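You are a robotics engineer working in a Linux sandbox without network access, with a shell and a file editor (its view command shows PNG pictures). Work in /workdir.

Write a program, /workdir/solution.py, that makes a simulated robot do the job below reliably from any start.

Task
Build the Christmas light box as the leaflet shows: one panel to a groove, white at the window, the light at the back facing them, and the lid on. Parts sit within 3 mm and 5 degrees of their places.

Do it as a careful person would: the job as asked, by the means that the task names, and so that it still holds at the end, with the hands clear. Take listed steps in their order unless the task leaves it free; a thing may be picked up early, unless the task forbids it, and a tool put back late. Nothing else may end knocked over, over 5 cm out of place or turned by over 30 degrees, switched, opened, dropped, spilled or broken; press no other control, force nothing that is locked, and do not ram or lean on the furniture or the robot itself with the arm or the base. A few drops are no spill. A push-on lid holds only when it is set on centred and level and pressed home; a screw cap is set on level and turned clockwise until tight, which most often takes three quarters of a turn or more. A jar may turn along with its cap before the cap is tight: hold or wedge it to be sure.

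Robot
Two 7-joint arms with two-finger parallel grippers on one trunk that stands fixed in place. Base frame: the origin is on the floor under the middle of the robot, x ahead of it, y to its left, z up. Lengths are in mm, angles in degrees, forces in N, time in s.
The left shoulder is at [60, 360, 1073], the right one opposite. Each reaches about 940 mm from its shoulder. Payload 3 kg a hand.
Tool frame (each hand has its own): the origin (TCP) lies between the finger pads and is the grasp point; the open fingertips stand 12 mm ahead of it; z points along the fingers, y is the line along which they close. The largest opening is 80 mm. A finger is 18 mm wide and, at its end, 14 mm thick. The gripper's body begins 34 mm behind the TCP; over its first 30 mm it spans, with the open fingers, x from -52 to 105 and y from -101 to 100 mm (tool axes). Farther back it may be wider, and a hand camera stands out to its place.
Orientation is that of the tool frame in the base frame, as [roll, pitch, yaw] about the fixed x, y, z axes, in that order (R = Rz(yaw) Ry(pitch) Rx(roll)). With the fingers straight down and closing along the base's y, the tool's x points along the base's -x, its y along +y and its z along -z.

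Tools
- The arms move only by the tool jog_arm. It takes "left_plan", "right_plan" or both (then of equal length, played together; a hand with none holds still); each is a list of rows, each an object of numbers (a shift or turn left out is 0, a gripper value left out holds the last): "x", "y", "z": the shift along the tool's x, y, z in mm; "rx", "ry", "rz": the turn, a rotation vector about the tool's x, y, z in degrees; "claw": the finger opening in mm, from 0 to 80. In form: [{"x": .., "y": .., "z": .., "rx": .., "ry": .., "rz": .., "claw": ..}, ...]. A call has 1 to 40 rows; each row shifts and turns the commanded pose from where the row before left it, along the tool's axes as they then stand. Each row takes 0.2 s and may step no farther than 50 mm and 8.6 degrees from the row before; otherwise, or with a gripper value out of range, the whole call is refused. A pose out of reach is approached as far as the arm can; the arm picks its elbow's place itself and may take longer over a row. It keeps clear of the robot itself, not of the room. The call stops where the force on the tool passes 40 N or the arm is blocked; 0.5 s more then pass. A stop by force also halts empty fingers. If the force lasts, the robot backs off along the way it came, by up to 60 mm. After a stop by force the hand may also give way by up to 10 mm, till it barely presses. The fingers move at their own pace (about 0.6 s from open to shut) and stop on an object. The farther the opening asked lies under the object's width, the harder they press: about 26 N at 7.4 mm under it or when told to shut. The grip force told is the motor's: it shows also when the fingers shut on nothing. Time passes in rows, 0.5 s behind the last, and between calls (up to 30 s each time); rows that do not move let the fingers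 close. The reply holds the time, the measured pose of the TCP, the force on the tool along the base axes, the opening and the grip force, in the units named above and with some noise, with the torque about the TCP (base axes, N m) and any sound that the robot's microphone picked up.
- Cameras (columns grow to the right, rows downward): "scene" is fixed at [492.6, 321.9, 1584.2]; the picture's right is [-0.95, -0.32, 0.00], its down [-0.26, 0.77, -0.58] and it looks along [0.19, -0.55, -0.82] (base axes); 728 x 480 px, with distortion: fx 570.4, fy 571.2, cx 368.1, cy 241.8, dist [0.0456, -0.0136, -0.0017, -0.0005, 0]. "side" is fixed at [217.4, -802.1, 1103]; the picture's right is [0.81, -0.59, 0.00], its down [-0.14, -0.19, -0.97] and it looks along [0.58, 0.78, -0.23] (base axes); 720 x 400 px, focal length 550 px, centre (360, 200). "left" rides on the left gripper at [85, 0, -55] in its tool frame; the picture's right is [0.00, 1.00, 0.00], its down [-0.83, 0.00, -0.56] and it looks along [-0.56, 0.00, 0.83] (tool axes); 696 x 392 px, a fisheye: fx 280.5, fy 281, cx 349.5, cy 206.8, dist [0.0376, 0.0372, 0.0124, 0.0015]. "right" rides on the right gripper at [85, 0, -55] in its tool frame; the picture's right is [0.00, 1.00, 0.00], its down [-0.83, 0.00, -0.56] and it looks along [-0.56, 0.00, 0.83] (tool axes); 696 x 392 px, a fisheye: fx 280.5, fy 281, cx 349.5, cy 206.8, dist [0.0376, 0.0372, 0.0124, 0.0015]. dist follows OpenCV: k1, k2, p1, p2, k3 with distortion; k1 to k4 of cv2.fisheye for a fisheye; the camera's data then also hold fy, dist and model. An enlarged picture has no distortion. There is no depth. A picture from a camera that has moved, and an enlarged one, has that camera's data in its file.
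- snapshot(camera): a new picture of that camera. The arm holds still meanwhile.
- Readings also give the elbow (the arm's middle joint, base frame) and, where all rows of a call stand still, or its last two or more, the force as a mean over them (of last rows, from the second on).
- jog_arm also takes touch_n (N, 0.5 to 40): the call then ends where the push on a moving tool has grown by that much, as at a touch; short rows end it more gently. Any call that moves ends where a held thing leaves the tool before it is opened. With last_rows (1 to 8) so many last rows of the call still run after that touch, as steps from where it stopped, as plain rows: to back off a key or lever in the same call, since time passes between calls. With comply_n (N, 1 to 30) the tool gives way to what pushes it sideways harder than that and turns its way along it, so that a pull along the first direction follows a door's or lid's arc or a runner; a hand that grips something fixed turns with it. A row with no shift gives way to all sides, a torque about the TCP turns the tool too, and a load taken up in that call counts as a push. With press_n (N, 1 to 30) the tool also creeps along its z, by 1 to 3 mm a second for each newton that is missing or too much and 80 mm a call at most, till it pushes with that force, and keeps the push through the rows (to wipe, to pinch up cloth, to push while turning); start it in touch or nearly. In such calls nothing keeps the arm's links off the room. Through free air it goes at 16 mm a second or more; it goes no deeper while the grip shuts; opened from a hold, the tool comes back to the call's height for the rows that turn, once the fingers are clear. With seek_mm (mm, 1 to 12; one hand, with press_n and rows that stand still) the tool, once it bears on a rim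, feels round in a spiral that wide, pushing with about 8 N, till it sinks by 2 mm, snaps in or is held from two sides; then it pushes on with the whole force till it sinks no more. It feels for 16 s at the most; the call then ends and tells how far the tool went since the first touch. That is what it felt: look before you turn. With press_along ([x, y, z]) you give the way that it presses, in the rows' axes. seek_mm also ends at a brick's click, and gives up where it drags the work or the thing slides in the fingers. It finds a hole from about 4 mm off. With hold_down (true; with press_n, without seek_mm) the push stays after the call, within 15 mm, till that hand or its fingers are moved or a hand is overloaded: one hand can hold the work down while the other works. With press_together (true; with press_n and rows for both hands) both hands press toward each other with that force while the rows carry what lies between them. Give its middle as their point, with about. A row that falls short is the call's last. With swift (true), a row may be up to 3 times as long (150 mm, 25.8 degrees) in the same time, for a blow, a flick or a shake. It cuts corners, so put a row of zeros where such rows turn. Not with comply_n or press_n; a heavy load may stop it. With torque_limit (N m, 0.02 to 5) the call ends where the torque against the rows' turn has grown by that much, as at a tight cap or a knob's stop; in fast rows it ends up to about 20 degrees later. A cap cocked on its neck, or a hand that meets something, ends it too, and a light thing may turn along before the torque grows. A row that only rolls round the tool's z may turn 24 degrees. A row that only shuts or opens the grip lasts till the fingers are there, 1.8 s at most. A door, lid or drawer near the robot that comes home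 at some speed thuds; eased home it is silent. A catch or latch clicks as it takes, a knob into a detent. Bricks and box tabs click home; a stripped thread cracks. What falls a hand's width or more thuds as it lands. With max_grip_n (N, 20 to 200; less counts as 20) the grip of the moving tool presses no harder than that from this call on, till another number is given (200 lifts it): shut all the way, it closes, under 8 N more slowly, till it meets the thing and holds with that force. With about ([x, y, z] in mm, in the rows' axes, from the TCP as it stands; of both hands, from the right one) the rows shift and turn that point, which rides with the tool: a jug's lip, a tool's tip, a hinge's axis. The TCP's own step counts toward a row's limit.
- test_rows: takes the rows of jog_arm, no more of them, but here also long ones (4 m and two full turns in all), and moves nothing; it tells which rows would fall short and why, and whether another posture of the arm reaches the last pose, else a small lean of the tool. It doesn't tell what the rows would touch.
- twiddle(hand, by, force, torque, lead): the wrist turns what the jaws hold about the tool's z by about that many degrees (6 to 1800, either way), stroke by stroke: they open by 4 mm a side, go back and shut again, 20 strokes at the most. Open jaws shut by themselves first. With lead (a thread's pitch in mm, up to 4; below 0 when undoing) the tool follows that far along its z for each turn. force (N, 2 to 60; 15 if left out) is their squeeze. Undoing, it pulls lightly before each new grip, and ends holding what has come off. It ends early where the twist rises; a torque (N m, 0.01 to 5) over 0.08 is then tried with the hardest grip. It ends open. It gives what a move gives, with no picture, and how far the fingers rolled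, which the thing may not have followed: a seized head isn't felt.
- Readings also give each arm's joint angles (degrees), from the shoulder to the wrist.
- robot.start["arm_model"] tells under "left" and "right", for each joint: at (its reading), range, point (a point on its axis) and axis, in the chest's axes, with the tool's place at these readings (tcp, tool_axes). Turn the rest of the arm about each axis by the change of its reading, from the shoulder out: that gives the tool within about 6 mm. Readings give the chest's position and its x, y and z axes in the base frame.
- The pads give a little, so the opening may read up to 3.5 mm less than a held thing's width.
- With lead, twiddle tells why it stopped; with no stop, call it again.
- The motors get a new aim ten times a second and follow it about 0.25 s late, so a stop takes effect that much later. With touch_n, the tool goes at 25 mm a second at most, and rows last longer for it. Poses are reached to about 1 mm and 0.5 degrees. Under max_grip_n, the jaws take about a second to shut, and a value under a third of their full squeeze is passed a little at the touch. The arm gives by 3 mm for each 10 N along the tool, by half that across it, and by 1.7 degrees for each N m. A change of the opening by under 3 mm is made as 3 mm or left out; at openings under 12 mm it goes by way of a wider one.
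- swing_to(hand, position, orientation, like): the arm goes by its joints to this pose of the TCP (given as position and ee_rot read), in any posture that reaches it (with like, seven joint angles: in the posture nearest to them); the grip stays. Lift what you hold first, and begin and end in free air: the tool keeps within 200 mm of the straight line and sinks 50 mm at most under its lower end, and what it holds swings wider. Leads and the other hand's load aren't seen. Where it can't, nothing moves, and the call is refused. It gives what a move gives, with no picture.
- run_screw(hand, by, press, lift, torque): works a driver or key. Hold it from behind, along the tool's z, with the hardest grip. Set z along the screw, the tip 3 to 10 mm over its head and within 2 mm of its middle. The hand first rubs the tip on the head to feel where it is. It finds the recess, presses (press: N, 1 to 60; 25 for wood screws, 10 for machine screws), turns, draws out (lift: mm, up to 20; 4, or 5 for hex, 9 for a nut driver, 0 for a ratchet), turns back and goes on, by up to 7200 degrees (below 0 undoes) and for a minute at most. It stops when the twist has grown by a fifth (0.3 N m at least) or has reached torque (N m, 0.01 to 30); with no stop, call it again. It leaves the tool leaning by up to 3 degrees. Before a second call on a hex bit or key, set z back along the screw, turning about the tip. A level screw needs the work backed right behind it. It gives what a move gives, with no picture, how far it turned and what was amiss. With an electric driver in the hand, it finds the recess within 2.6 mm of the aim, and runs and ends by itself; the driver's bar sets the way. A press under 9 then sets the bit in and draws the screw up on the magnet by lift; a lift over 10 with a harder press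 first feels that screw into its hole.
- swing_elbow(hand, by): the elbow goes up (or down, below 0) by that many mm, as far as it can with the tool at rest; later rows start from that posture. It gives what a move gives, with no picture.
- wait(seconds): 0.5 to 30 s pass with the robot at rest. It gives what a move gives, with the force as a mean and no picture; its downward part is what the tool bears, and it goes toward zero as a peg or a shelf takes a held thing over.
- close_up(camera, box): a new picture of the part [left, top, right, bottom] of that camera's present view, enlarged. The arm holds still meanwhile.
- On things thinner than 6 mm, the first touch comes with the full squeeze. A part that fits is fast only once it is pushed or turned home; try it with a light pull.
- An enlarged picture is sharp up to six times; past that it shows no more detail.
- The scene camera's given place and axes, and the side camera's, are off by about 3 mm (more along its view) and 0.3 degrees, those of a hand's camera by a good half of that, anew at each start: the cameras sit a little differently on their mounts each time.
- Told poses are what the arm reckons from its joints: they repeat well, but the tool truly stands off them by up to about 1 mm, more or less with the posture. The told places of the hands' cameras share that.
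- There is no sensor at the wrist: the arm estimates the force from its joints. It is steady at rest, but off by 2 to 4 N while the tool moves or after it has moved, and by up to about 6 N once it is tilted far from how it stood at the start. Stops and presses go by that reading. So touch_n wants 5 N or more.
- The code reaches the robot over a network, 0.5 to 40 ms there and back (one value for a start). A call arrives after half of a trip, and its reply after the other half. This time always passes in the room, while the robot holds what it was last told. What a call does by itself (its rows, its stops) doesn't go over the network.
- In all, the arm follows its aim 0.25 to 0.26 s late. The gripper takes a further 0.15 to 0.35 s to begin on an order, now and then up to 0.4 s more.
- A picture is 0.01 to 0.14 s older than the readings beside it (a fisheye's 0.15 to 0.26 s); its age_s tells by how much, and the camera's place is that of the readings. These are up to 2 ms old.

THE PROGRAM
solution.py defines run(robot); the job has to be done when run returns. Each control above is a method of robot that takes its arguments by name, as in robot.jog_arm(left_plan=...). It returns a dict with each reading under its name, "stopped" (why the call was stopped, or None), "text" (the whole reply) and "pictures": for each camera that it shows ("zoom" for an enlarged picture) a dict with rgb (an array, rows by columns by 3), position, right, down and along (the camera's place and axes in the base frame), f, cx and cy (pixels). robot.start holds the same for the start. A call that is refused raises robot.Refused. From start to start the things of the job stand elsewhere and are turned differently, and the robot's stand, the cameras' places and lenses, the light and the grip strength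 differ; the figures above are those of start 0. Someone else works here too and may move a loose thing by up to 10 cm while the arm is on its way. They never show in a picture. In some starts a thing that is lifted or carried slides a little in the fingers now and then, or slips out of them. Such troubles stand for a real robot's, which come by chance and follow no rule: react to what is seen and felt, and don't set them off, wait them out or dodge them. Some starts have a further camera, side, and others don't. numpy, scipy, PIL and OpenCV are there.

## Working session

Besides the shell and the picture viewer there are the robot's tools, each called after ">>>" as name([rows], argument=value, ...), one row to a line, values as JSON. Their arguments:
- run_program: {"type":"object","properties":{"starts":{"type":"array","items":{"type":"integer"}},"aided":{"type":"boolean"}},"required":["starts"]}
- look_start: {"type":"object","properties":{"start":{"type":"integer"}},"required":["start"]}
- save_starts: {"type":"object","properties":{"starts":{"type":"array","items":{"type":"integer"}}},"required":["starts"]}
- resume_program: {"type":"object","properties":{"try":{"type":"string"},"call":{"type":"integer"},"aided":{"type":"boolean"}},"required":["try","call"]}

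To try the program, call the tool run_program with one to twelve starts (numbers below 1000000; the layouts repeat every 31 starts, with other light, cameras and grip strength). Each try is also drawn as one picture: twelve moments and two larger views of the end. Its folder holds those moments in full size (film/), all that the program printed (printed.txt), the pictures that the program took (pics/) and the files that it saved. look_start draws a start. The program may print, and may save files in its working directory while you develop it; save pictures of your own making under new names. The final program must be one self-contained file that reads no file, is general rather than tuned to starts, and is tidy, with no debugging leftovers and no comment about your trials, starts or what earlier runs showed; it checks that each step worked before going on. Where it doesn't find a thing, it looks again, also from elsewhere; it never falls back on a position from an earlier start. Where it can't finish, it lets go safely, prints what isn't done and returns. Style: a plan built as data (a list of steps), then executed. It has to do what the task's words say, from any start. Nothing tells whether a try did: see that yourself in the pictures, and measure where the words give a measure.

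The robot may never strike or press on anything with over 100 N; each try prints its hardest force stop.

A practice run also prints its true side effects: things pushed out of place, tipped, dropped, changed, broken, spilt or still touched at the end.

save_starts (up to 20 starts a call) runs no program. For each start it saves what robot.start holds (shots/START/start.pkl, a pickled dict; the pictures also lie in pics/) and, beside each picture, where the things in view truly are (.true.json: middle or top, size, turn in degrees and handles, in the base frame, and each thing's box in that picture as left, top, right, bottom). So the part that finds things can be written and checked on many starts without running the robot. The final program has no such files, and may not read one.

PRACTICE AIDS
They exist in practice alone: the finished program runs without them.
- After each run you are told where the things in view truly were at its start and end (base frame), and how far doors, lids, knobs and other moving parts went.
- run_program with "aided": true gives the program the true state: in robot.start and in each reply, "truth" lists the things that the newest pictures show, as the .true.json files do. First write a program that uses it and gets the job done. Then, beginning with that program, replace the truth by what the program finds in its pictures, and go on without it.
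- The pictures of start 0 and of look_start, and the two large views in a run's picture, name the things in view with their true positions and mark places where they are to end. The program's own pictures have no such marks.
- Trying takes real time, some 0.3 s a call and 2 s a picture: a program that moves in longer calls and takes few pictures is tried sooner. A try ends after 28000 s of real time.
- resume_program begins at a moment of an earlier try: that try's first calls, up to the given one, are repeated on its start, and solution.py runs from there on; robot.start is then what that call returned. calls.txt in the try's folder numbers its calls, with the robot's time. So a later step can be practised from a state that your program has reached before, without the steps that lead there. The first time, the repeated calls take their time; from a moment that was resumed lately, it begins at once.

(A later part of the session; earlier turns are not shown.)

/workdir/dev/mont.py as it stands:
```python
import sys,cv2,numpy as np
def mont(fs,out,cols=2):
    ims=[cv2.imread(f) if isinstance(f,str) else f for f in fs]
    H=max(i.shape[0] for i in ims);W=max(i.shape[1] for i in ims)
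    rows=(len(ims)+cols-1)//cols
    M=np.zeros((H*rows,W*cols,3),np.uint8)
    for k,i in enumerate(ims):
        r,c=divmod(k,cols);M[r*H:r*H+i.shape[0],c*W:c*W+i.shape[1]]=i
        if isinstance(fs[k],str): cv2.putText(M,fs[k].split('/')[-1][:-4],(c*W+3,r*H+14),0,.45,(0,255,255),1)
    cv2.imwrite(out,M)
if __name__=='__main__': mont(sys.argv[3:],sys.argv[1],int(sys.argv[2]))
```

>>> run_program(starts=[1], aided=true)

```text
start 1: the program ran to its end; ended at 74 s after 76 calls; force stops 0; side effects: none; picture: runs/006_start1/film.png
truly, at the start (base frame, mm): light box case middle [783.0, -155.0, 789.0], turned -92.0 degrees; white snowman panel middle [626.0, 4.0, 793.0], turned -90.0 degrees; green fir panel middle [763.0, -362.0, 793.0], turned -100.0 degrees; red cottage panel middle [633.0, -340.0, 793.0], turned -100.0 degrees; gold deer panel middle [758.0, 4.0, 793.0], turned -90.0 degrees; teal forest panel middle [692.0, 4.0, 793.0], turned -90.0 degrees; purple mountain panel middle [698.0, -351.0, 793.0], turned -100.0 degrees; blue sky panel middle [823.0, 4.0, 793.0], turned -90.0 degrees; light panel middle [831.0, -373.0, 793.0], turned -100.0 degrees; red light box lid middle [635.0, -173.0, 757.0], turned -93.0 degrees; slotted stand middle [733.0, -357.0, 750.0], turned -100.0 degrees; low wall middle [707.0, 675.0, 774.0], turned -90.0 degrees; battery tea light middle [610.0, 300.0, 760.0], turned -90.0 degrees; low wall middle [753.0, 675.0, 774.0], turned -90.0 degrees; wall stand middle [730.0, 675.0, 749.0], turned -90.0 degrees; snowy base middle [755.0, 470.0, 749.0], turned -90.0 degrees
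truly, at the end (base frame, mm): light box case middle [783.0, -155.0, 789.0], turned -92.0 degrees; white snowman panel middle [626.0, 4.0, 793.0], turned -90.0 degrees; green fir panel middle [763.0, -362.0, 793.0], turned -100.0 degrees; red cottage panel middle [633.0, -340.0, 793.0], turned -100.0 degrees; gold deer panel middle [758.0, 4.0, 793.0], turned -90.0 degrees; teal forest panel middle [692.0, 4.0, 793.0], turned -90.0 degrees; purple mountain panel middle [698.0, -351.0, 793.0], turned -100.0 degrees; blue sky panel middle [823.0, 4.0, 793.0], turned -90.0 degrees; light panel middle [831.0, -373.0, 793.0], turned -100.0 degrees; red light box lid middle [635.0, -173.0, 757.0], turned -93.0 degrees; slotted stand middle [727.0, 4.0, 750.0], turned -90.0 degrees; slotted stand middle [733.0, -357.0, 750.0], turned -100.0 degrees; light box leaflet middle [989.0, -104.0, 873.0], turned -89.0 degrees; low wall middle [707.0, 675.0, 774.0], turned -90.0 degrees; battery tea light middle [610.0, 300.0, 760.0], turned -90.0 degrees; red roof middle [840.0, 215.0, 774.0], turned -90.0 degrees
-159.8  950.5] [0.3 0.  0. ]
x+.25 24.2 [ 739.7 -160.8  950.7] [0.3 0.  0. ]
x+.25 25.1 [ 739.7 -160.8  950.7] [0.3 0.  0. ]
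x+.25 26.0 [ 739.4 -161.   950.5] [0.3 0.  0. ]
x-.25 26.9 [ 739.4 -161.1  950.5] [0.3 0.  0. ]
x-.25 27.9 [ 739.4 -161.   950.5] [0.3 0.  0. ]
x-.25 28.8 [ 739.4 -161.1  950.5] [0.3 0.  0. ]
x-.25 29.7 [ 739.4 -161.   950.5] [0.3 0.  0. ]
y+.25 30.6 [ 738.9 -160.1  950.5] [0.3 0.  0. ]
y+.25 31.6 [ 738.9 -160.2  950.5] [0.3 0.  0. ]
y+.25 32.5 [ 738.9 -160.2  950.5] [0.3 0.  0. ]
y+.25 33.4 [ 738.9 -160.2  950.5] [0.3 0.  0. ]
y+.25 34.3 [ 738.9 -160.2  950.5] [0.3 0.  0. ]
y+.25 35.2 [ 738.1 -160.2  950.3] [0.3 0.  0. ]
y-.25 36.2 [ 738.1 -160.2  950.3] [0.3 0.  0. ]
y-.25 37.1 [ 738.1 -160.2  950.3] [0.3 0.  0. ]
y-.25 38.0 [ 738.1 -160.2  950.3] [0.3 0.  0. ]
y-.25 39.0 [ 738.1 -160.2  950.3] [0.3 0.  0. ]
z+.25 39.9 [ 738.1 -160.2  950.3] [0.3 0.  0. ]
z+.25 40.8 [ 738.1 -160.2  950.3] [0.3 0.  0. ]
z+.25 41.7 [ 738.1 -160.2  950.3] [0.3 0.  0. ]
z+.25 42.6 [ 739.  -159.7  949.2] [0.3 0.  0. ]
z+.25 43.6 [ 739.1 -159.7  949.2] [0.3 0.  0. ]
z+.25 44.5 [ 739.1 -159.7  949.2] [0.3 0.  0. ]
z-.25 45.4 [ 739.1 -159.7  949.2] [0.3 0.  0. ]
z-.25 46.3 [ 739.1 -159.7  949.2] [0.3 0.  0. ]
z-.25 47.3 [ 739.1 -159.7  949.2] [0.3 0.  0. ]
z-.25 48.2 [ 739.  -160.   950.2] [0.3 0.  0. ]
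rz+.1 49.1 [ 739.  -160.   950.2] [0.3 0.  0. ]
rz+.1 50.0 [ 739.  -160.   950.2] [0.3 0.  0. ]
rz+.1 51.0 [ 739.  -160.   950.2] [0.3 0.  0. ]
rz+.1 51.9 [ 739.  -160.   950.2] [0.3 0.  0. ]
rz+.1 52.8 [ 739.  -160.   950.2] [0.3 0.  0. ]
rx+.1 53.7 [ 739.  -160.   950.2] [0.3 0.  0. ]
rx+.1 54.6 [ 739.  -160.   950.2] [0.3 0.  0. ]
rx+.1 55.6 [ 739.  -160.   950.2] [0.3 0.  0. ]
rx+.1 56.5 [ 739.  -160.   950.2] [0.3 0.  0. ]
rx+.1 57.4 [ 738.6 -160.4  950.1] [ 0.2 -0.5 -0.3]
z+5 58.4 [ 738.5 -160.6  944.9] [ 0.2 -0.5 -0.3]
z+5 59.3 [ 738.6 -160.6  940. ] [ 0.2 -0.5 -0.3]
z+5 60.2 [ 738.7 -160.3  935. ] [ 0.2 -0.5 -0.3]
z+5 61.1 [ 738.9 -160.3  929.7] [ 0.2 -0.5 -0.3]
z+5 62.0 [ 739.  -160.2  924.6] [ 0.2 -0.5 -0.3]
z+5 63.0 [ 739.3 -160.1  919.9] [ 0.2 -0.5 -0.3]
z+5 63.9 [ 739.6 -160.2  915.3] [ 0.2 -0.5 -0.3]
z+5 64.8 [ 739.4 -160.   910. ] [ 0.2 -0.5 -0.3]
z-40 66.3 [ 738.8 -160.4  949.8] [ 0.2 -0.5 -0.3]
z+40 67.9 [ 739.1 -160.3  909.7] [ 0.2 -0.5 -0.3]
z-40 69.4 [ 739.3 -159.9  949.9] [ 0.2 -0.5 -0.3]
z+40 70.9 [ 738.9 -160.1  910. ] [ 0.2 -0.5 -0.3]
z-40 72.4 [ 739.  -160.   949.9] [ 0.2 -0.5 -0.3]
z+40 74.0 [ 738.5 -160.   909.5] [ 0.2 -0.5 -0.3]
```

```bash
cd /workdir; d=$(ls -d runs/* | tail -1); cut -c1-200 $d/printed.txt; python3 dev/mont.py w/a.png 2 $(ls $d/pics/*.png | grep -v /000_ | head -4);  python3 dev/mont.py w/b.png 2 $(ls $d/pics/*.png | grep -v /000_ | tail -3)
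```

```text
go right t=2.8 to [ 822.71 -155.    936.87] err [-79.81 -49.1   18.93] rot [-0.  -7.5  0. ] F [-0.7, -0.1, -0.2] w 80.0 stop None q [9.5, 66.9, 6.0, 26.8, 0.3, 112.3, 13.2] pics []
go right t=4.7 to [ 785.13 -143.97  919.25] err [-42.13 -59.43  36.45] rot [ -4.76   4.88 -85.65] F [-1.6, 0.1, 0.2] w 80.0 stop None q [9.8, 66.9, 5.8, 26.8, -0.4, 112.1, 11.0] pics []
go right t=6.8 to [ 679.71 -170.    936.87] err [-1.01 -0.2  -0.27] rot [-0.17 -0.2  -0.09] F [-0.8, 0.4, 1.5] w 80.0 stop None q [9.5, 50.4, 8.3, 60.2, 2.7, 102.3, 16.5] pics []
go right t=9.3 to [ 769.71 -357.    966.87] err [-45.41  94.   -15.57] rot [-0.08 -0.1  -0.04] F [-1.0, 0.8, 0.7] w 80.0 stop None q [5.0, 67.0, 6.5, 27.8, -0.9, 118.9, 9.2] pics []
go right t=11.2 to [767.32  17.58 966.87] err [ -43.82 -278.18  -15.57] rot [ -0.16  -0.03 -19.99] F [-0.9, 0.1, 0.3] w 80.0 stop None q [5.1, 66.3, 6.6, 29.1, -0.9, 118.4, 9.4] pics []
go right t=15.2 to [ 740. -160.  950.] err [-0.6  0.3  0.6] rot [ 0.3 -0.1  0.2] F [0.5, 2.5, -1.8] w 80.0 stop None q [0.1, 36.6, 20.6, 86.0, -13.8, 59.8, -66.2] pics []
zero 16.1 [ 739.3 -159.8  950.5] [0.3 0.  0. ]
zero 17.0 [ 739.3 -159.8  950.5] [0.3 0.  0. ]
zero 17.9 [ 739.3 -159.8  950.5] [0.3 0.  0. ]
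wait 20.5 [ 739.3 -159.8  950.5] [0.3 0.  0. ]
x+.25 21.4 [ 739.3 -159.8  950.5] [0.3 0.  0. ]
x+.25 22.3 [ 739.3 -159.8  950.5] [0.3 0.  0. ]
x+.25 23.2 [ 739.3 -159.8  950.5] [0.3 0.  0. ]
x+.25 24.2 [ 739.7 -160.8  950.7] [0.3 0.  0. ]
x+.25 25.1 [ 739.7 -160.8  950.7] [0.3 0.  0. ]
x+.25 26.0 [ 739.4 -161.   950.5] [0.3 0.  0. ]
x-.25 26.9 [ 739.4 -161.1  950.5] [0.3 0.  0. ]
x-.25 27.9 [ 739.4 -161.   950.5] [0.3 0.  0. ]
x-.25 28.8 [ 739.4 -161.1  950.5] [0.3 0.  0. ]
x-.25 29.7 [ 739.4 -161.   950.5] [0.3 0.  0. ]
y+.25 30.6 [ 738.9 -160.1  950.5] [0.3 0.  0. ]
y+.25 31.6 [ 738.9 -160.2  950.5] [0.3 0.  0. ]
y+.25 32.5 [ 738.9 -160.2  950.5] [0.3 0.  0. ]
y+.25 33.4 [ 738.9 -160.2  950.5] [0.3 0.  0. ]
y+.25 34.3 [ 738.9 -160.2  950.5] [0.3 0.  0. ]
y+.25 35.2 [ 738.1 -160.2  950.3] [0.3 0.  0. ]
y-.25 36.2 [ 738.1 -160.2  950.3] [0.3 0.  0. ]
y-.25 37.1 [ 738.1 -160.2  950.3] [0.3 0.  0. ]
y-.25 38.0 [ 738.1 -160.2  950.3] [0.3 0.  0. ]
y-.25 39.0 [ 738.1 -160.2  950.3] [0.3 0.  0. ]
z+.25 39.9 [ 738.1 -160.2  950.3] [0.3 0.  0. ]
z+.25 40.8 [ 738.1 -160.2  950.3] [0.3 0.  0. ]
z+.25 41.7 [ 738.1 -160.2  950.3] [0.3 0.  0. ]
z+.25 42.6 [ 739.  -159.7  949.2] [0.3 0.  0. ]
z+.25 43.6 [ 739.1 -159.7  949.2] [0.3 0.  0. ]
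z+.25 44.5 [ 739.1 -159.7  949.2] [0.3 0.  0. ]
z-.25 45.4 [ 739.1 -159.7  949.2] [0.3 0.  0. ]
z-.25 46.3 [ 739.1 -159.7  949.2] [0.3 0.  0. ]
z-.25 47.3 [ 739.1 -159.7  949.2] [0.3 0.  0. ]
z-.25 48.2 [ 739.  -160.   950.2] [0.3 0.  0. ]
rz+.1 49.1 [ 739.  -160.   950.2] [0.3 0.  0. ]
rz+.1 50.0 [ 739.  -160.   950.2] [0.3 0.  0. ]
rz+.1 51.0 [ 739.  -160.   950.2] [0.3 0.  0. ]
rz+.1 51.9 [ 739.  -160.   950.2] [0.3 0.  0. ]
rz+.1 52.8 [ 739.  -160.   950.2] [0.3 0.  0. ]
rx+.1 53.7 [ 739.  -160.   950.2] [0.3 0.  0. ]
rx+.1 54.6 [ 739.  -160.   950.2] [0.3 0.  0. ]
rx+.1 55.6 [ 739.  -160.   950.2] [0.3 0.  0. ]
rx+.1 56.5 [ 739.  -160.   950.2] [0.3 0.  0. ]
rx+.1 57.4 [ 738.6 -160.4  950.1] [ 0.2 -0.5 -0.3]
z+5 58.4 [ 738.5 -160.6  944.9] [ 0.2 -0.5 -0.3]
z+5 59.3 [ 738.6 -160.6  940. ] [ 0.2 -0.5 -0.3]
z+5 60.2 [ 738.7 -160.3  935. ] [ 0.2 -0.5 -0.3]
z+5 61.1 [ 738.9 -160.3  929.7] [ 0.2 -0.5 -0.3]
z+5 62.0 [ 739.  -160.2  924.6] [ 0.2 -0.5 -0.3]
z+5 63.0 [ 739.3 -160.1  919.9] [ 0.2 -0.5 -0.3]
z+5 63.9 [ 739.6 -160.2  915.3] [ 0.2 -0.5 -0.3]
z+5 64.8 [ 739.4 -160.   910. ] [ 0.2 -0.5 -0.3]
z-40 66.3 [ 738.8 -160.4  949.8] [ 0.2 -0.5 -0.3]
z+40 67.9 [ 739.1 -160.3  909.7] [ 0.2 -0.5 -0.3]
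z-40 69.4 [ 739.3 -159.9  949.9] [ 0.2 -0.5 -0.3]
z+40 70.9 [ 738.9 -160.1  910. ] [ 0.2 -0.5 -0.3]
z-40 72.4 [ 739.  -160.   949.9] [ 0.2 -0.5 -0.3]
z+40 74.0 [ 738.5 -160.   909.5] [ 0.2 -0.5 -0.3]
```

View /workdir/w/a.png

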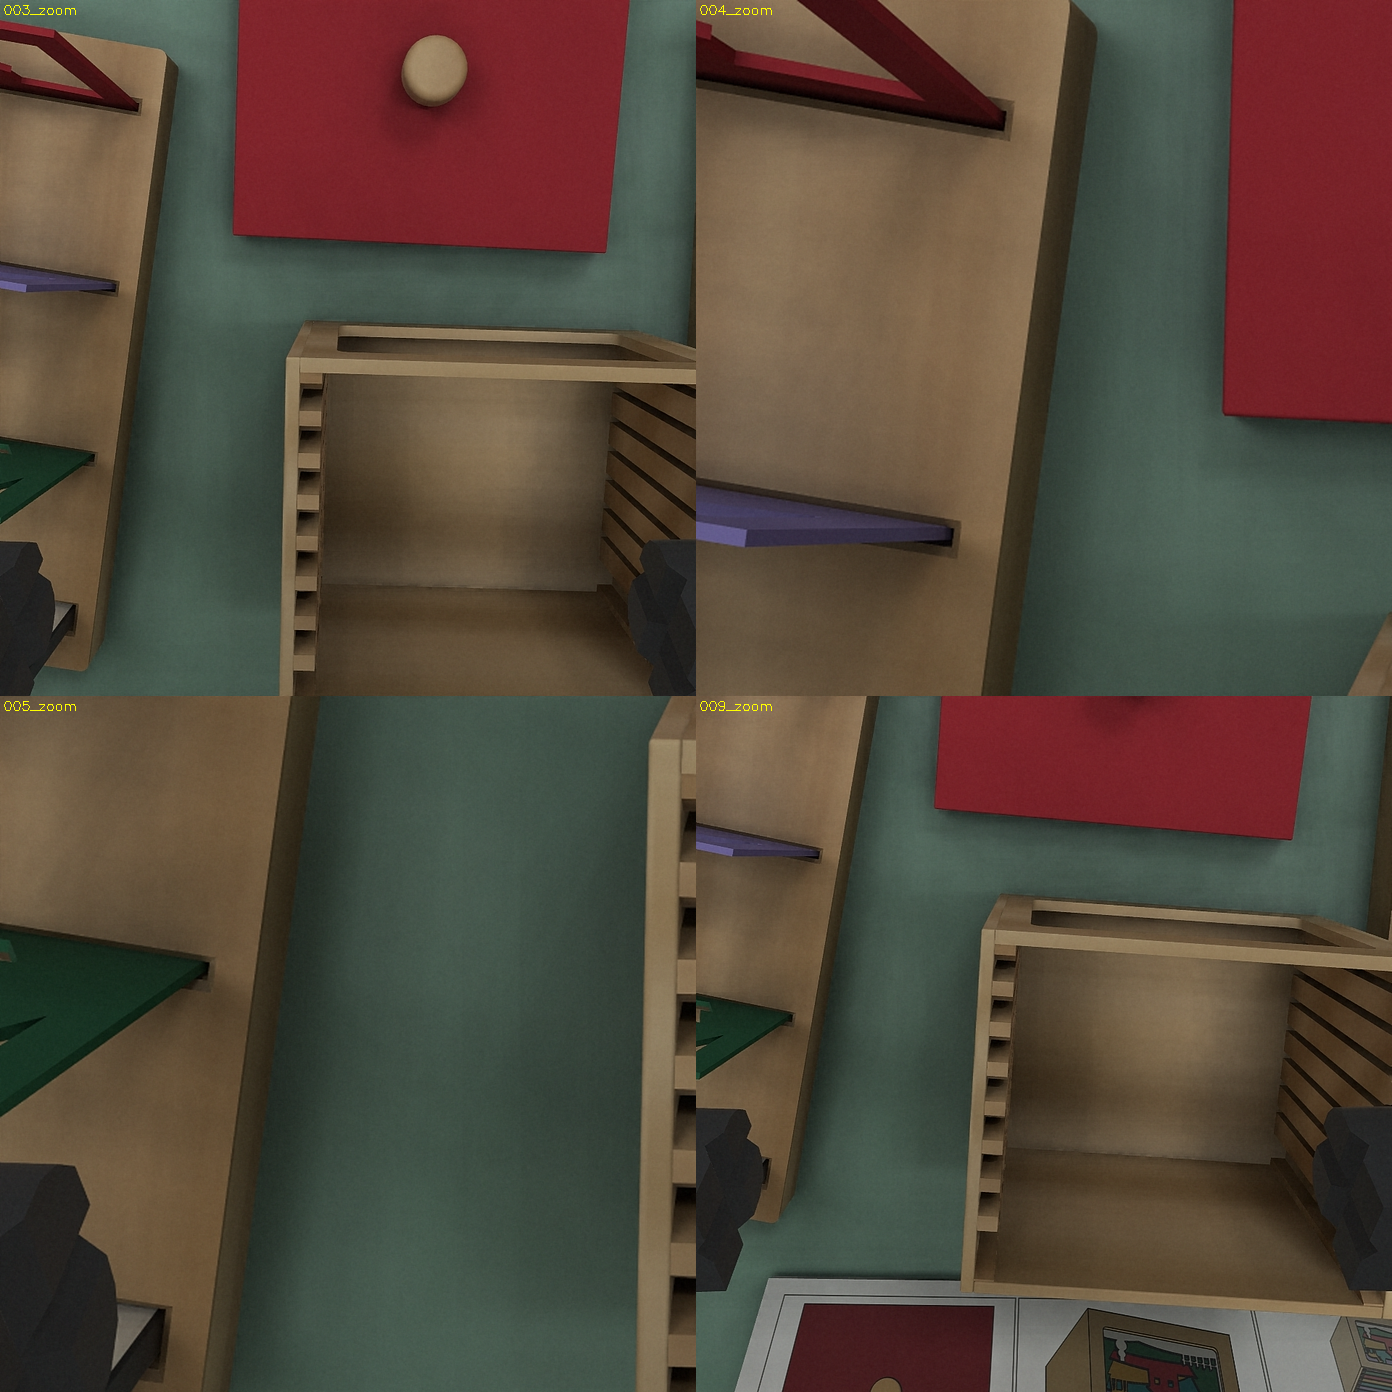

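View /workdir/w/b.png

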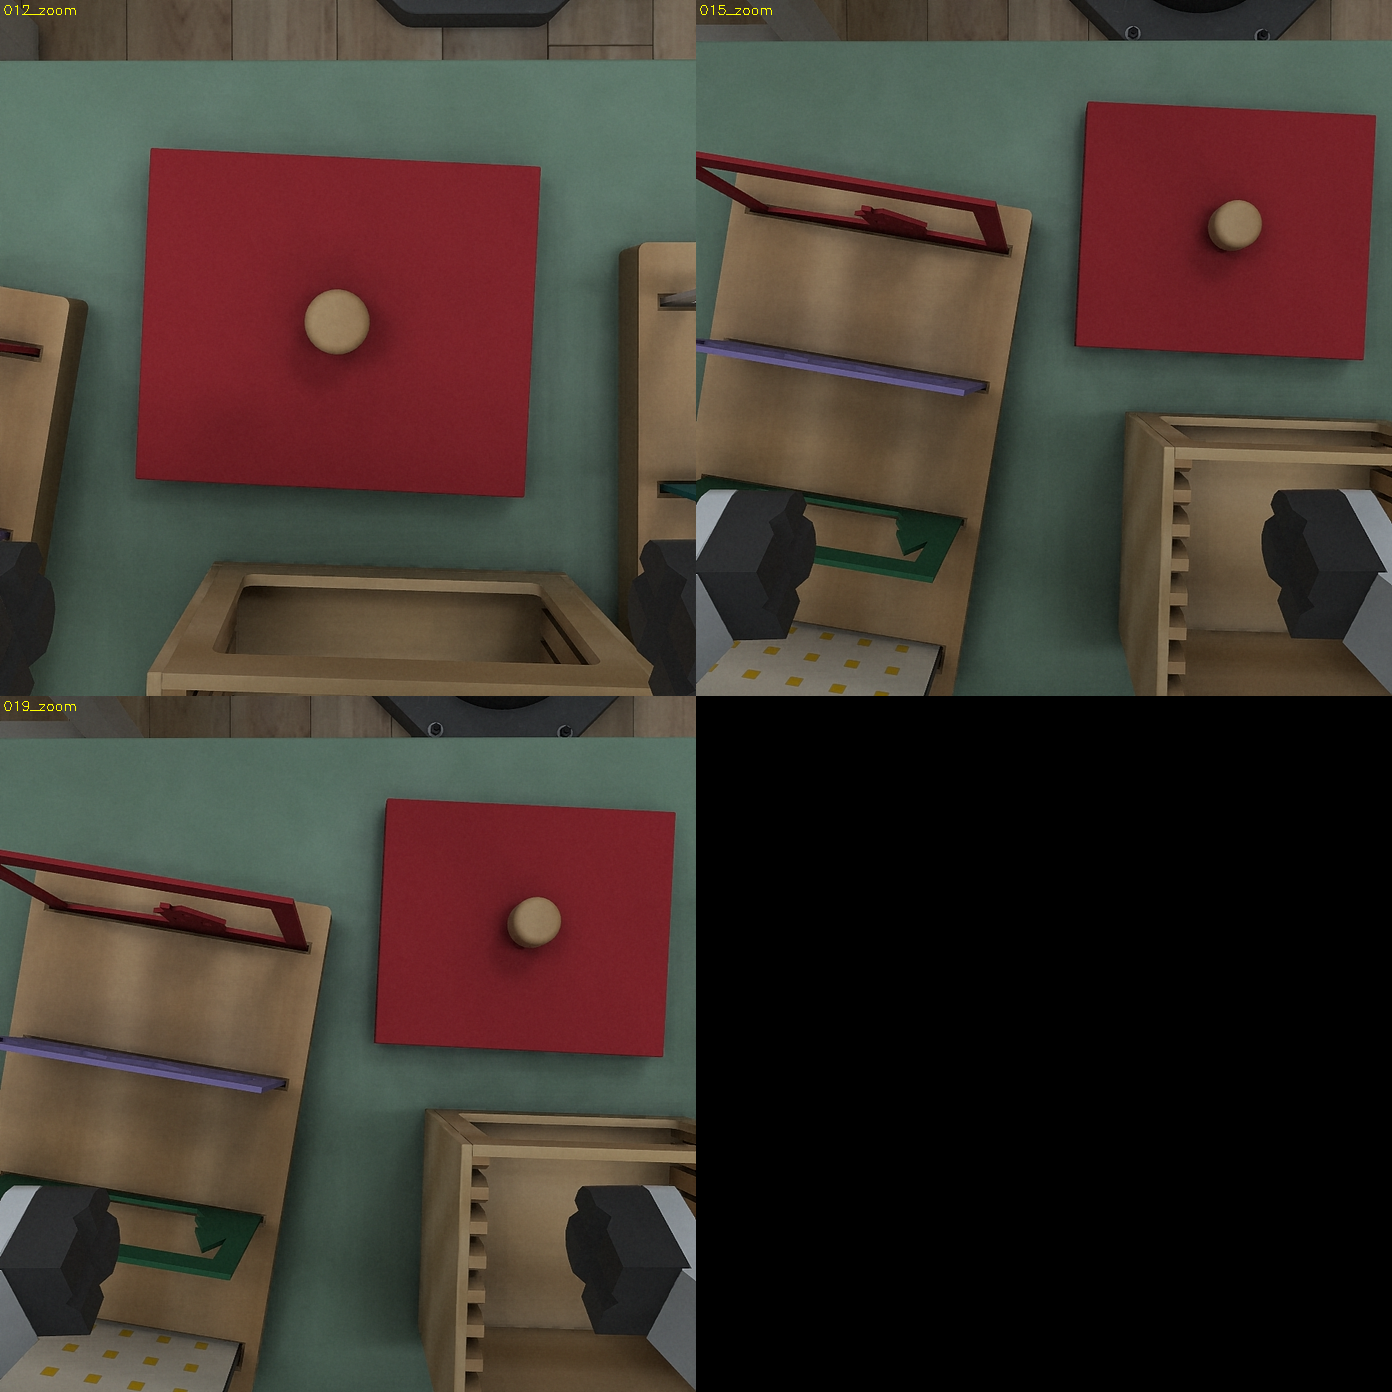

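```bash
cd /workdir; cat > dev/vis.py <<'E'
import numpy as np, cv2, json
def load(f):
    p=json.load(open(f[:-4]+'.json')); p['rgb']=cv2.imread(f)[:,:,::-1].copy(); return p
def proj(p,X):
    M=np.array([p['right'],p['down'],p['along']],float)
    c=(np.asarray(X,float)-p['position'])@M.T
    x,y=c[...,0]/c[...,2],c[...,1]/c[...,2]
    m=p.get('model'); k=p.get('dist')
    if m=='fisheye':
        r=np.hypot(c[...,0],c[...,1])+1e-9; t=np.arctan2(r,c[...,2]); t2=t*t
        s=t*(1+t2*(k[0]+t2*(k[1]+t2*(k[2]+t2*k[3]))))/r; x,y=c[...,0]*s,c[...,1]*s
    elif m=='radial':
        r2=x*x+y*y; s=1+r2*(k[0]+r2*(k[1]+r2*k[4]))
        x,y=x*s+2*k[2]*x*y+k[3]*(r2+2*x*x),y*s+k[2]*(r2+2*y*y)+2*k[3]*x*y
    return np.stack([p['f']*x+p['cx'],p.get('fy',p['f'])*y+p['cy']],-1)
def rect(p,o,u,v,U,V,s):
    a,b=np.meshgrid(np.arange(U[0],U[1],1/s),np.arange(V[0],V[1],1/s))
    X=np.array(o)+a[...,None]*u+b[...,None]*v
    q=proj(p,X).astype(np.float32)
    return cv2.remap(p['rgb'],q[...,0],q[...,1],cv2.INTER_CUBIC)
def ticks(im,U,V,s,st=5):
    im=im.copy()
    for a in range(int(np.ceil(U[0]/st))*st,int(U[1]),st):
        x=int(round((a-U[0])*s)); cv2.line(im,(x,0),(x,8),(255,255,0)); 
        if a%10==0: cv2.putText(im,str(a),(x-10,20),0,.4,(255,255,0))
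    for a in range(int(np.ceil(V[0]/st))*st,int(V[1]),st):
        x=int(round((a-V[0])*s)); cv2.line(im,(0,x),(8,x),(255,255,0)); 
        if a%10==0: cv2.putText(im,str(a),(10,x+4),0,.4,(255,255,0))
    return im
E
python3 - <<'E'
import sys; sys.path.insert(0,'dev')
from vis import *
y=np.radians(-92);u=np.array([np.cos(y),np.sin(y),0]);v=np.array([-np.sin(y),np.cos(y),0])
out=[]
for f,V in(('runs/006_start1/pics/009_zoom.png',(50,75)),('runs/006_start1/pics/005_zoom.png',(50,75)),('runs/004_start1/pics/007_zoom.png',(-75,-50)),('runs/004_start1/pics/009_zoom.png',(-75,-50)),('runs/004_start1/pics/004_zoom.png',(-75,-50))):
    p=load(f);U=(-62,62)
    out.append(ticks(rect(p,[783,-155,838],v,u,U,V,11),U,V,11))
cv2.imwrite('w/a.png',np.vstack(out)[:,:,::-1])
E
```

```text
(no output)
```

View /workdir/w/a.png

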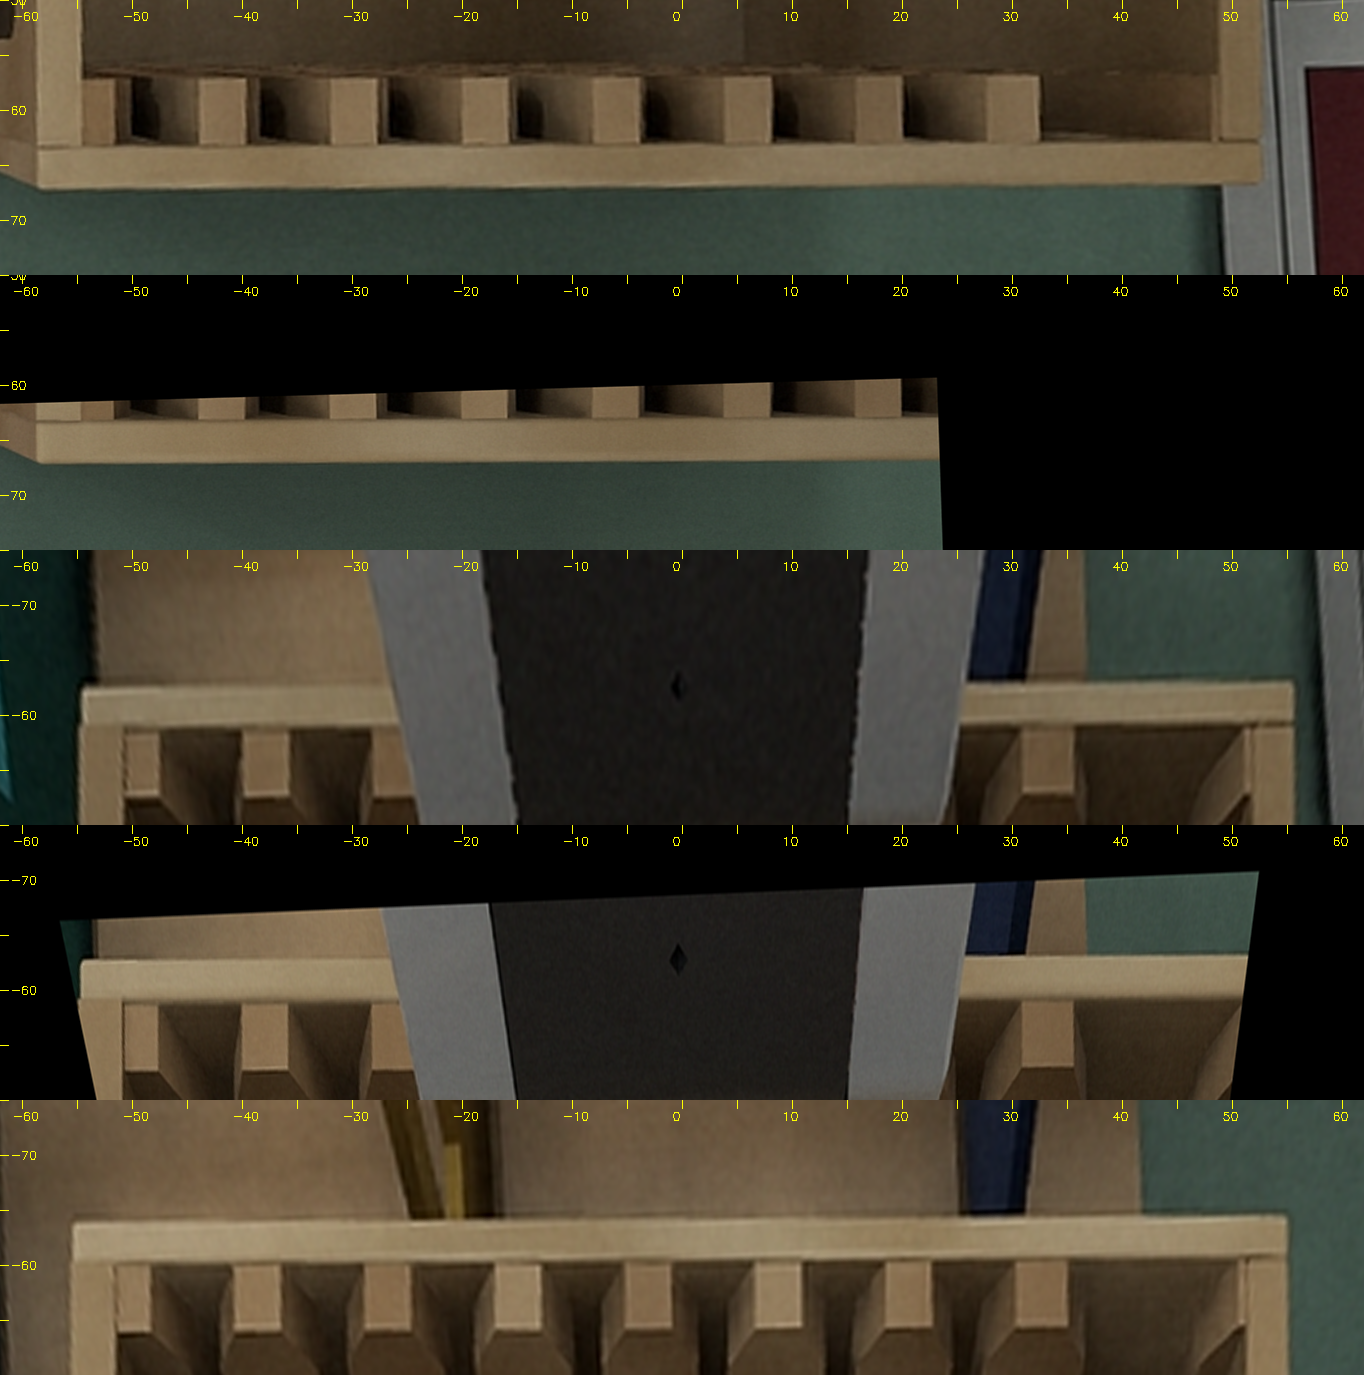

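```bash
cd /workdir; cat > dev/e4.py <<'E'
import numpy as np, cv2, json, pickle
from scipy.spatial.transform import Rotation as Rot
np.set_printoptions(precision=2,suppress=True,linewidth=200)
SH=np.array([60,-360,1073.])
def rotv(v): return Rot.from_rotvec(np.asarray(v,float),degrees=True).as_matrix()
def rpy(a): return Rot.from_euler('xyz',a,degrees=True).as_matrix()
def down(yaw,tilt=0):
    c,s=np.cos(np.radians(yaw)),np.sin(np.radians(yaw))
    return np.array([[c,s,0],[s,-c,0],[0,0,-1.]])@rotv([0,-tilt,0])
def loc(o,x,y,z):
    c,s=np.cos(np.radians(o[2])),np.sin(np.radians(o[2]))
    return np.array([o[0]+c*x-s*y,o[1]+s*x+c*y,z])
def margin(p,R):
    w=p-207*R[:,2]-SH; a=w@R[:,2]
    return 719.4-np.hypot(np.sqrt(w@w-a*a)-88,a)
def unwrap(yaw,p):
    phi=np.degrees(np.arctan2(p[1]-SH[1],p[0]-SH[0]))
    return (yaw-phi-45)%360+45+phi
class Arm:
    def __init__(s,robot,h): s.robot=robot;s.h=h;s.r=robot.start
    @property
    def p(s): return np.array(s.r[s.h+'_position'],float)
    @property
    def R(s): return rpy(s.r[s.h+'_ee_rot'])
    @property
    def w(s): return s.r[s.h+'_width']
    def jog(s,rows,**k):
        for i in range(0,len(rows),40):
            r=s.robot.jog_arm(**{s.h+'_plan':rows[i:i+40]},**k); s.r=r
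            if r['stopped']: print('STOP',r['stopped'],s.p,r[s.h+'_contact_force']);break
        extra=[l for l in r['text'].split('\n') if not l.startswith(('left','right','time','chest'))]
        if extra: print('TEXT',extra)
        return r
    def rows(s,way,step,turn):
        p0,R0=s.p,s.R;out=[]
        for p1,R1 in way:
            rv=Rot.from_matrix(R0.T@R1).as_rotvec(degrees=True)
            n=max(1,int(np.ceil(np.linalg.norm(p1-p0)/step)),int(np.ceil(np.linalg.norm(rv)/turn)))
            R=R0
            for i in range(n):
                d=R.T@(p1-p0)/n
                out.append(dict(zip(('x','y','z','rx','ry','rz'),map(float,[*d,*(rv/n)]))));R=R@rotv(rv/n)
            p0,R0=p1,R1
        return out
    def go(s,way,step=40,turn=8,claw=None,still=0,**k):
        rows=s.rows([(np.array(p,float),R) for p,R in way],step,turn)
        if claw is not None: rows[0]['claw']=claw
        r=s.jog(rows+[dict(x=0)]*still,**k)
        e=s.p-way[-1][0]
        if np.abs(e).max()>2.5: print('ERR',e,way[-1][0],r[s.h+'_joint angles'])
        return r
    def travel(s,p,R,safe,step=40,**k):
        p=np.array(p,float);p0,R0=s.p,s.R
        y0=unwrap(np.degrees(np.arctan2(R0[1,0],R0[0,0])),p0);y1=unwrap(np.degrees(np.arctan2(R[1,0],R[0,0])),p)
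        a=np.array([*p0[:2],max(p0[2],safe)]);b=np.array([*p[:2],max(p[2],safe)])
        t0=Rot.from_matrix(down(y0).T@R0).as_rotvec(degrees=True);t1=Rot.from_matrix(down(y1).T@R).as_rotvec(degrees=True)
        n=max(1,int(np.ceil(np.linalg.norm(b-a)/step)),int(np.ceil(np.hypot(y1-y0,np.linalg.norm(t1-t0))/7.5)))
        way=[(a,R0)] if a[2]>p0[2]+1 else []
        way+=[(a+(b-a)*f,down(y0+(y1-y0)*f)@rotv(t0+(t1-t0)*f)) for f in np.arange(1,n+1)/n]
        if b[2]>p[2]: way.append((p,R))
        return s.go(way,step=step+.5,**k)
    def claw(s,w): return s.jog([dict(claw=w)])
ORDER=['white','green','red cottage','gold deer','teal','purple','blue','light panel']
GROOVE=[-45.2+12*k for k in range(7)]+[43.4]
TILT=10;OFF=25;DEPTH=2
def run(robot):
    A=Arm(robot,'right');L=Arm(robot,'left');T={};LOG=[]
    def note(r,tag):
        for t in r['truth']:
            n=t['name']
            if n=='slotted stand': n+=' L' if t['centre'][1]>-170 else ' R'
            T[n]=t
        LOG.append(dict(tag=tag,truth=r['truth'],r={k:v for k,v in A.r.items() if k not in('pictures','truth','text','arm_model')},pic={k:v for k,v in list(r['pictures'].values())[0].items() if k!='rgb'}))
        json.dump(LOG,open('log.json','w'),default=lambda a:a.tolist())
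    def snap(tag,cam='right'): note(robot.snapshot(camera=cam),tag)
    def zoom(tag,box): note(robot.close_up(camera='right',box=box),tag)
    def th(n): return next(t for k,t in T.items() if k.startswith(n))
    def ob(n): t=th(n);return np.array([*t['centre'][:2],t['yaw']])
    def show(n): t=th(n);print('   ',t['name'],t['centre'],t['yaw'],t['tilt'])
    note(robot.start,'start')
    if L.p[1]<450: L.go([([L.p[0],L.p[1],1100],L.R),([430,540,1100],down(180))])
    for p,t in (([640,-380,1080],-18),([640,-170,1080],-18),([620,30,1080],-18),([720,20,1060],0),([750,-170,1060],0),([750,-380,1060],0)):
        A.travel(p,down(180,t),1060,still=1);snap('survey')
    for k in T:
        if 'light box' in k or 'slotted' in k: show(k)
    def grip_pose(o,z): return loc(o,OFF,0,z),down(o[2],TILT)
    for first,last in (('white','blue'),('red cottage','light panel')):
        o=ob(last);d=0
        while margin(*grip_pose(o-[d,0,0],945))<14: d+=5
        if d:
            print('drag',first,d)
            o=ob(first);R=down(o[2])
            A.travel(loc(o,0,0,900),R,920,claw=24,still=1);snap('drag hover '+first);show(first);o=ob(first)
            A.go([(loc(o,0,0,880),R),(loc(o,0,0,838),R)],step=20);A.claw(0)
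            A.go([(loc(o,0,0,838)-[d,0,0],R)],step=8);A.claw(24);A.go([(A.p+[0,0,100],R)],still=1);snap('dragged');show(first);show(last)
    c=ob('light box case')
    def ok(c):
        m=min(margin(loc(c,OFF,g,945),down(c[2],TILT)) for g in(GROOVE[0],GROOVE[7]))
        return m>10 and 100<unwrap(c[2],c)<385
    if not ok(c): print('case not workable',c)
    for k,name in enumerate(ORDER):
        o=ob(name);p,R=grip_pose(o,900)
        A.travel(p,R,920,claw=30,still=1);snap('pick hover '+name)
        o2=ob(name)
        if np.abs(o2-o).max()>4: print('MOVED',name,o,o2);p,R=grip_pose(o2,900);A.go([(p,R)])
        o=o2
        p,R=grip_pose(o,839-DEPTH)
        A.go([(p,R)],step=20,still=1)
        zoom('pick '+name,[240,40,460,392])
        A.claw(0);w0=A.w
        pg,Rg=A.p,A.R
        A.go([(pg+[0,0,25],Rg)],step=8);A.go([(pg+[0,0,115],Rg)],step=25,still=1)
        zoom('lifted '+name,[240,40,460,392]);show(name)
        top=Rg.T@(loc(o,0,0,839)-pg);Rp=Rg.T@down(o[2])
        def tool(c,x,z,roll):
            Q=down(c[2],roll);R=Q@Rp.T
            corner=loc(c,62+x,GROOVE[k],838+z)
            return corner-Q@[62,0,92]-R@top,R
        c=ob('light box case')
        if not ok(c): print('skip');A.go([(pg,Rg)],step=10);A.claw(30);A.go([(pg+[0,0,100],Rg)]);return
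        A.travel(*tool(c,-2,10,3.5),950,step=30,still=1)
        zoom('hover '+name,[200,40,500,392]);c2=ob('light box case');show(name)
        print(name,'t',A.r['time'],'w',w0,A.w,'case',c,c2,'q',A.r['right_joint angles'])
        if A.w<w0-.6: print('LOST');snap('lost','scene');show(name);snap('lost');return
        c=c2
        A.go([tool(c,-2,6,3.5)],still=1)
        zoom('hover2 '+name,[200,40,500,392])
        A.go([tool(c,-2,-3.8,3.5),tool(c,1.5,-3.8,3.5),tool(c,2.2,-9,3.5),tool(c,2.2,-11,0),tool(c,2.2,-16,0)],step=2,turn=1,touch_n=8,still=1)
        zoom('entered '+name,[200,40,500,392]);show(name);show('light box case')
        p=A.p;r=A.go([([p[0],p[1],853.5],A.R)],step=5,touch_n=8)
        print('  force',r['right_contact_force'],A.p)
        A.claw(16)
        A.go([(A.p+[0,0,70],A.R)],still=1);zoom('placed '+name,[200,40,500,392]);show(name);show('light box case')
    o=ob('red light box lid');c=ob('light box case')
    R=down(180);A.travel(loc(o,0,0,900),R,920,claw=50,still=1);snap('lid hover');o=ob('red light box lid');show('red light box lid')
    A.go([(loc(o,0,0,860),R),(loc(o,0,0,768),R)],step=20,touch_n=10);A.claw(0);pg=A.p;print('lid w',A.w)
    A.go([(pg+[0,0,110],R)],step=20,still=1);snap('lid lifted');show('red light box lid')
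    d=(c[2]-o[2]+90)%180-90;R=down(180+d)
    A.travel(loc(c,0,0,875),R,878,still=1);snap('lid over');show('red light box lid');show('light box case')
    A.go([(loc(c,0,0,850),R)],step=3,touch_n=8);print('lid z',A.p,A.r['right_contact_force'])
    A.claw(50);A.go([(A.p+[0,0,110],R)],still=1);snap('lid on');show('red light box lid');show('light box case')
E
cp dev/e4.py solution.py
```

```text
(no output)
```

>>> run_program(starts=[1,17], aided=true)

```text
start 1: the program ran to its end; ended at 199 s after 176 calls; force stops 0; side effects: none; picture: runs/007_start1/film.png
truly, at the start (base frame, mm): light box case middle [783.0, -155.0, 789.0], turned -92.0 degrees; white snowman panel middle [626.0, 4.0, 793.0], turned -90.0 degrees; green fir panel middle [763.0, -362.0, 793.0], turned -100.0 degrees; red cottage panel middle [633.0, -340.0, 793.0], turned -100.0 degrees; gold deer panel middle [758.0, 4.0, 793.0], turned -90.0 degrees; teal forest panel middle [692.0, 4.0, 793.0], turned -90.0 degrees; purple mountain panel middle [698.0, -351.0, 793.0], turned -100.0 degrees; blue sky panel middle [823.0, 4.0, 793.0], turned -90.0 degrees; light panel middle [831.0, -373.0, 793.0], turned -100.0 degrees; red light box lid middle [635.0, -173.0, 757.0], turned -93.0 degrees; slotted stand middle [733.0, -357.0, 750.0], turned -100.0 degrees; low wall middle [707.0, 675.0, 774.0], turned -90.0 degrees; battery tea light middle [610.0, 300.0, 760.0], turned -90.0 degrees; low wall middle [753.0, 675.0, 774.0], turned -90.0 degrees; wall stand middle [730.0, 675.0, 749.0], turned -90.0 degrees; snowy base middle [755.0, 470.0, 749.0], turned -90.0 degrees
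truly, at the end (base frame, mm): light box case middle [783.0, -167.0, 789.0], turned -92.0 degrees; white snowman panel middle [737.0, -166.0, 791.0], turned -92.0 degrees; green fir panel middle [750.0, -166.0, 791.0], turned -92.0 degrees; red cottage panel middle [762.0, -167.0, 791.0], turned -92.0 degrees; gold deer panel middle [774.0, -167.0, 791.0], turned -92.0 degrees; teal forest panel middle [785.0, -167.0, 791.0], turned -92.0 degrees; purple mountain panel middle [798.0, -168.0, 791.0], turned -92.0 degrees; blue sky panel middle [809.0, -168.0, 791.0], turned -92.0 degrees; light panel middle [827.0, -175.0, 851.0], turned -92.0 degrees; red light box lid middle [662.0, -164.0, 757.0], turned -92.0 degrees; light box leaflet middle [989.0, -104.0, 873.0], turned -89.0 degrees; slotted stand middle [731.0, -356.0, 750.0], turned -100.0 degrees; slotted stand middle [685.0, 5.0, 750.0], turned -90.0 degrees; low wall middle [707.0, 675.0, 774.0], turned -90.0 degrees; battery tea light middle [610.0, 300.0, 760.0], turned -90.0 degrees; low wall middle [753.0, 675.0, 774.0], turned -90.0 degrees
   blue sky panel [809.0, -168.0, 868.0] -91.0 0
    light box case [783.0, -167.0, 789.0] -92.0 0
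  force [0.8, 1.7, -0.2] [ 808.5 -192.3  853.6]
    blue sky panel [809.0, -168.0, 791.0] -92.0 0
    light box case [782.0, -167.0, 789.0] -91.0 0
    light panel [829.0, -374.0, 908.0] -100.0 1
    light panel [826.0, -171.0, 895.0] -91.0 0
light panel t 173.6 w 9.5 9.5 case [ 782. -167.  -91.] [ 782. -167.  -91.] q [-2.9, 52.9, 20.7, 60.8, -3.5, 65.6, -77.8]
STOP stopped in row 10 (right hand): the force on the tool changed by as much as was asked; the commanded pose now lies on the row's line, as far along as the tool got [ 825.8 -200.   929.8] [1.3, 2.5, -0.7]
TEXT ["stopped in row 10 (right hand): the force on the tool changed by as much as was asked; the commanded pose now lies on the row's line, as far along as the tool got"]
ERR [ 0.37 -4.64 17.7 ] [ 825.43 -195.36  912.1 ] [-3.1, 53.7, 20.6, 61.1, -3.7, 64.7, -78.6]
    light panel [826.0, -175.0, 884.0] -91.0 0
    light box case [782.0, -167.0, 789.0] -91.0 0
STOP stopped in row 3 (right hand): the force on the tool changed by as much as was asked; the commanded pose now lies on the row's line, as far along as the tool got [ 825.3 -200.4  929.9] [2.2, 1.5, 0.2]
TEXT ["stopped in row 3 (right hand): the force on the tool changed by as much as was asked; the commanded pose now lies on the row's line, as far along as the tool got"]
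ERR [-0.5 -0.4 76.4] [np.float64(825.8), np.float64(-200.0), 853.5] [-3.3, 53.5, 20.7, 61.5, -3.6, 64.5, -78.7]
  force [2.2, 1.5, 0.2] [ 825.3 -200.4  929.9]
    light panel [826.0, -175.0, 852.0] -92.0 39
    light box case [782.0, -167.0, 789.0] -91.0 0
    red light box lid [635.0, -173.0, 757.0] -93.0 0
lid w 20.5
    red light box lid [635.0, -173.0, 867.0] -93.0 0
    red light box lid [782.0, -167.0, 865.0] -91.0 1
    light box case [791.0, -167.0, 797.0] -91.0 9
STOP stopped in row 4 (right hand): the force on the tool changed by as much as was asked; the commanded pose now lies on the row's line, as far along as the tool got [ 780.7 -166.6  871.4] [-0.7, 0.6, -0.4]
TEXT ["stopped in row 4 (right hand): the force on the tool changed by as much as was asked; the commanded pose now lies on the row's line, as far along as the tool got"]
ERR [-1.3  0.4 21.4] [ 782. -167.  850.] [12.6, 48.7, 3.4, 74.5, -3.0, 56.8, 14.5]
lid z [ 780.7 -166.6  871.4] [-0.7, 0.6, -0.4]
    red light box lid [662.0, -164.0, 757.0] -92.0 0
    light box case [783.0, -167.0, 789.0] -92.0 0

start 17: the program ran to its end; ended at 35 s after 33 calls; force stops 0; side effects: none; picture: runs/007_start17/film.png
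truly, at the start (base frame, mm): light box case middle [784.0, -163.0, 789.0], turned -92.0 degrees; white snowman panel middle [618.0, -7.0, 793.0], turned -85.0 degrees; green fir panel middle [756.0, -330.0, 793.0], turned -91.0 degrees; red cottage panel middle [624.0, -327.0, 793.0], turned -91.0 degrees; gold deer panel middle [750.0, 5.0, 793.0], turned -85.0 degrees; teal forest panel middle [684.0, -1.0, 793.0], turned -85.0 degrees; purple mountain panel middle [690.0, -328.0, 793.0], turned -91.0 degrees; blue sky panel middle [815.0, 11.0, 793.0], turned -85.0 degrees; light panel middle [824.0, -331.0, 793.0], turned -91.0 degrees; red light box lid middle [640.0, -165.0, 757.0], turned -90.0 degrees; model lamp post middle [675.0, 230.0, 775.0], turned -90.0 degrees; gold tree middle [745.0, 230.0, 777.0], turned -90.0 degrees; tiny present middle [610.0, 230.0, 754.0], turned -90.0 degrees; slotted stand middle [719.0, 2.0, 750.0], turned -85.0 degrees; snowman figure middle [680.0, 305.0, 770.0], turned -90.0 degrees; red roof middle [840.0, 215.0, 774.0], turned -90.0 degrees
truly, at the end (base frame, mm): light box case middle [784.0, -163.0, 789.0], turned -92.0 degrees; white snowman panel middle [589.0, -7.0, 793.0], turned -85.0 degrees; green fir panel middle [756.0, -330.0, 793.0], turned -91.0 degrees; red cottage panel middle [624.0, -327.0, 793.0], turned -91.0 degrees; gold deer panel middle [720.0, 5.0, 793.0], turned -85.0 degrees; teal forest panel middle [657.0, 0.0, 793.0], turned -85.0 degrees; purple mountain panel middle [690.0, -328.0, 793.0], turned -91.0 degrees; blue sky panel middle [786.0, 11.0, 793.0], turned -85.0 degrees; light panel middle [824.0, -331.0, 793.0], turned -91.0 degrees; red light box lid middle [640.0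, -165.0, 757.0], turned -90.0 degrees; slotted stand middle [725.0, -329.0, 750.0], turned -91.0 degrees; slotted stand middle [687.0, 2.0, 750.0], turned -85.0 degrees; light box leaflet middle [994.0, -127.0, 873.0], turned -86.0 degrees; low wall middle [707.0, 675.0, 774.0], turned -90.0 degrees
    light box case [784.0, -163.0, 789.0] -92.0 0
    red light box lid [640.0, -165.0, 757.0] -90.0 0
    slotted stand [719.0, 2.0, 750.0] -85.0 0
    slotted stand [725.0, -329.0, 750.0] -91.0 0
    light box leaflet [994.0, -127.0, 873.0] -86.0 0
drag white 35
    white snowman panel [618.0, -7.0, 793.0] -85.0 3
    white snowman panel [589.0, -7.0, 793.0] -85.0 6
    blue sky panel [778.0, 10.0, 793.0] -85.0 5
STOP stopped in row 5 (right hand): the held thing left the tool; the commanded pose is now the measured one [591.4 -31.7 953.6] [0.4, -0.3, -1.3]
TEXT ['stopped in row 5 (right hand): the held thing left the tool; the commanded pose is now the measured one']
    white snowman panel [589.0, -7.0, 793.0] -85.0 0
    white snowman panel [589.0, -7.0, 793.0] -85.0 0
white t 34.8 w 1.5 0.0 case [ 784. -163.  -92.] [ 784. -163.  -92.] q [-7.0, 34.5, 22.0, 93.2, 1.5, 51.3, -77.7]
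LOST
    white snowman panel [589.0, -7.0, 793.0] -85.0 0
```

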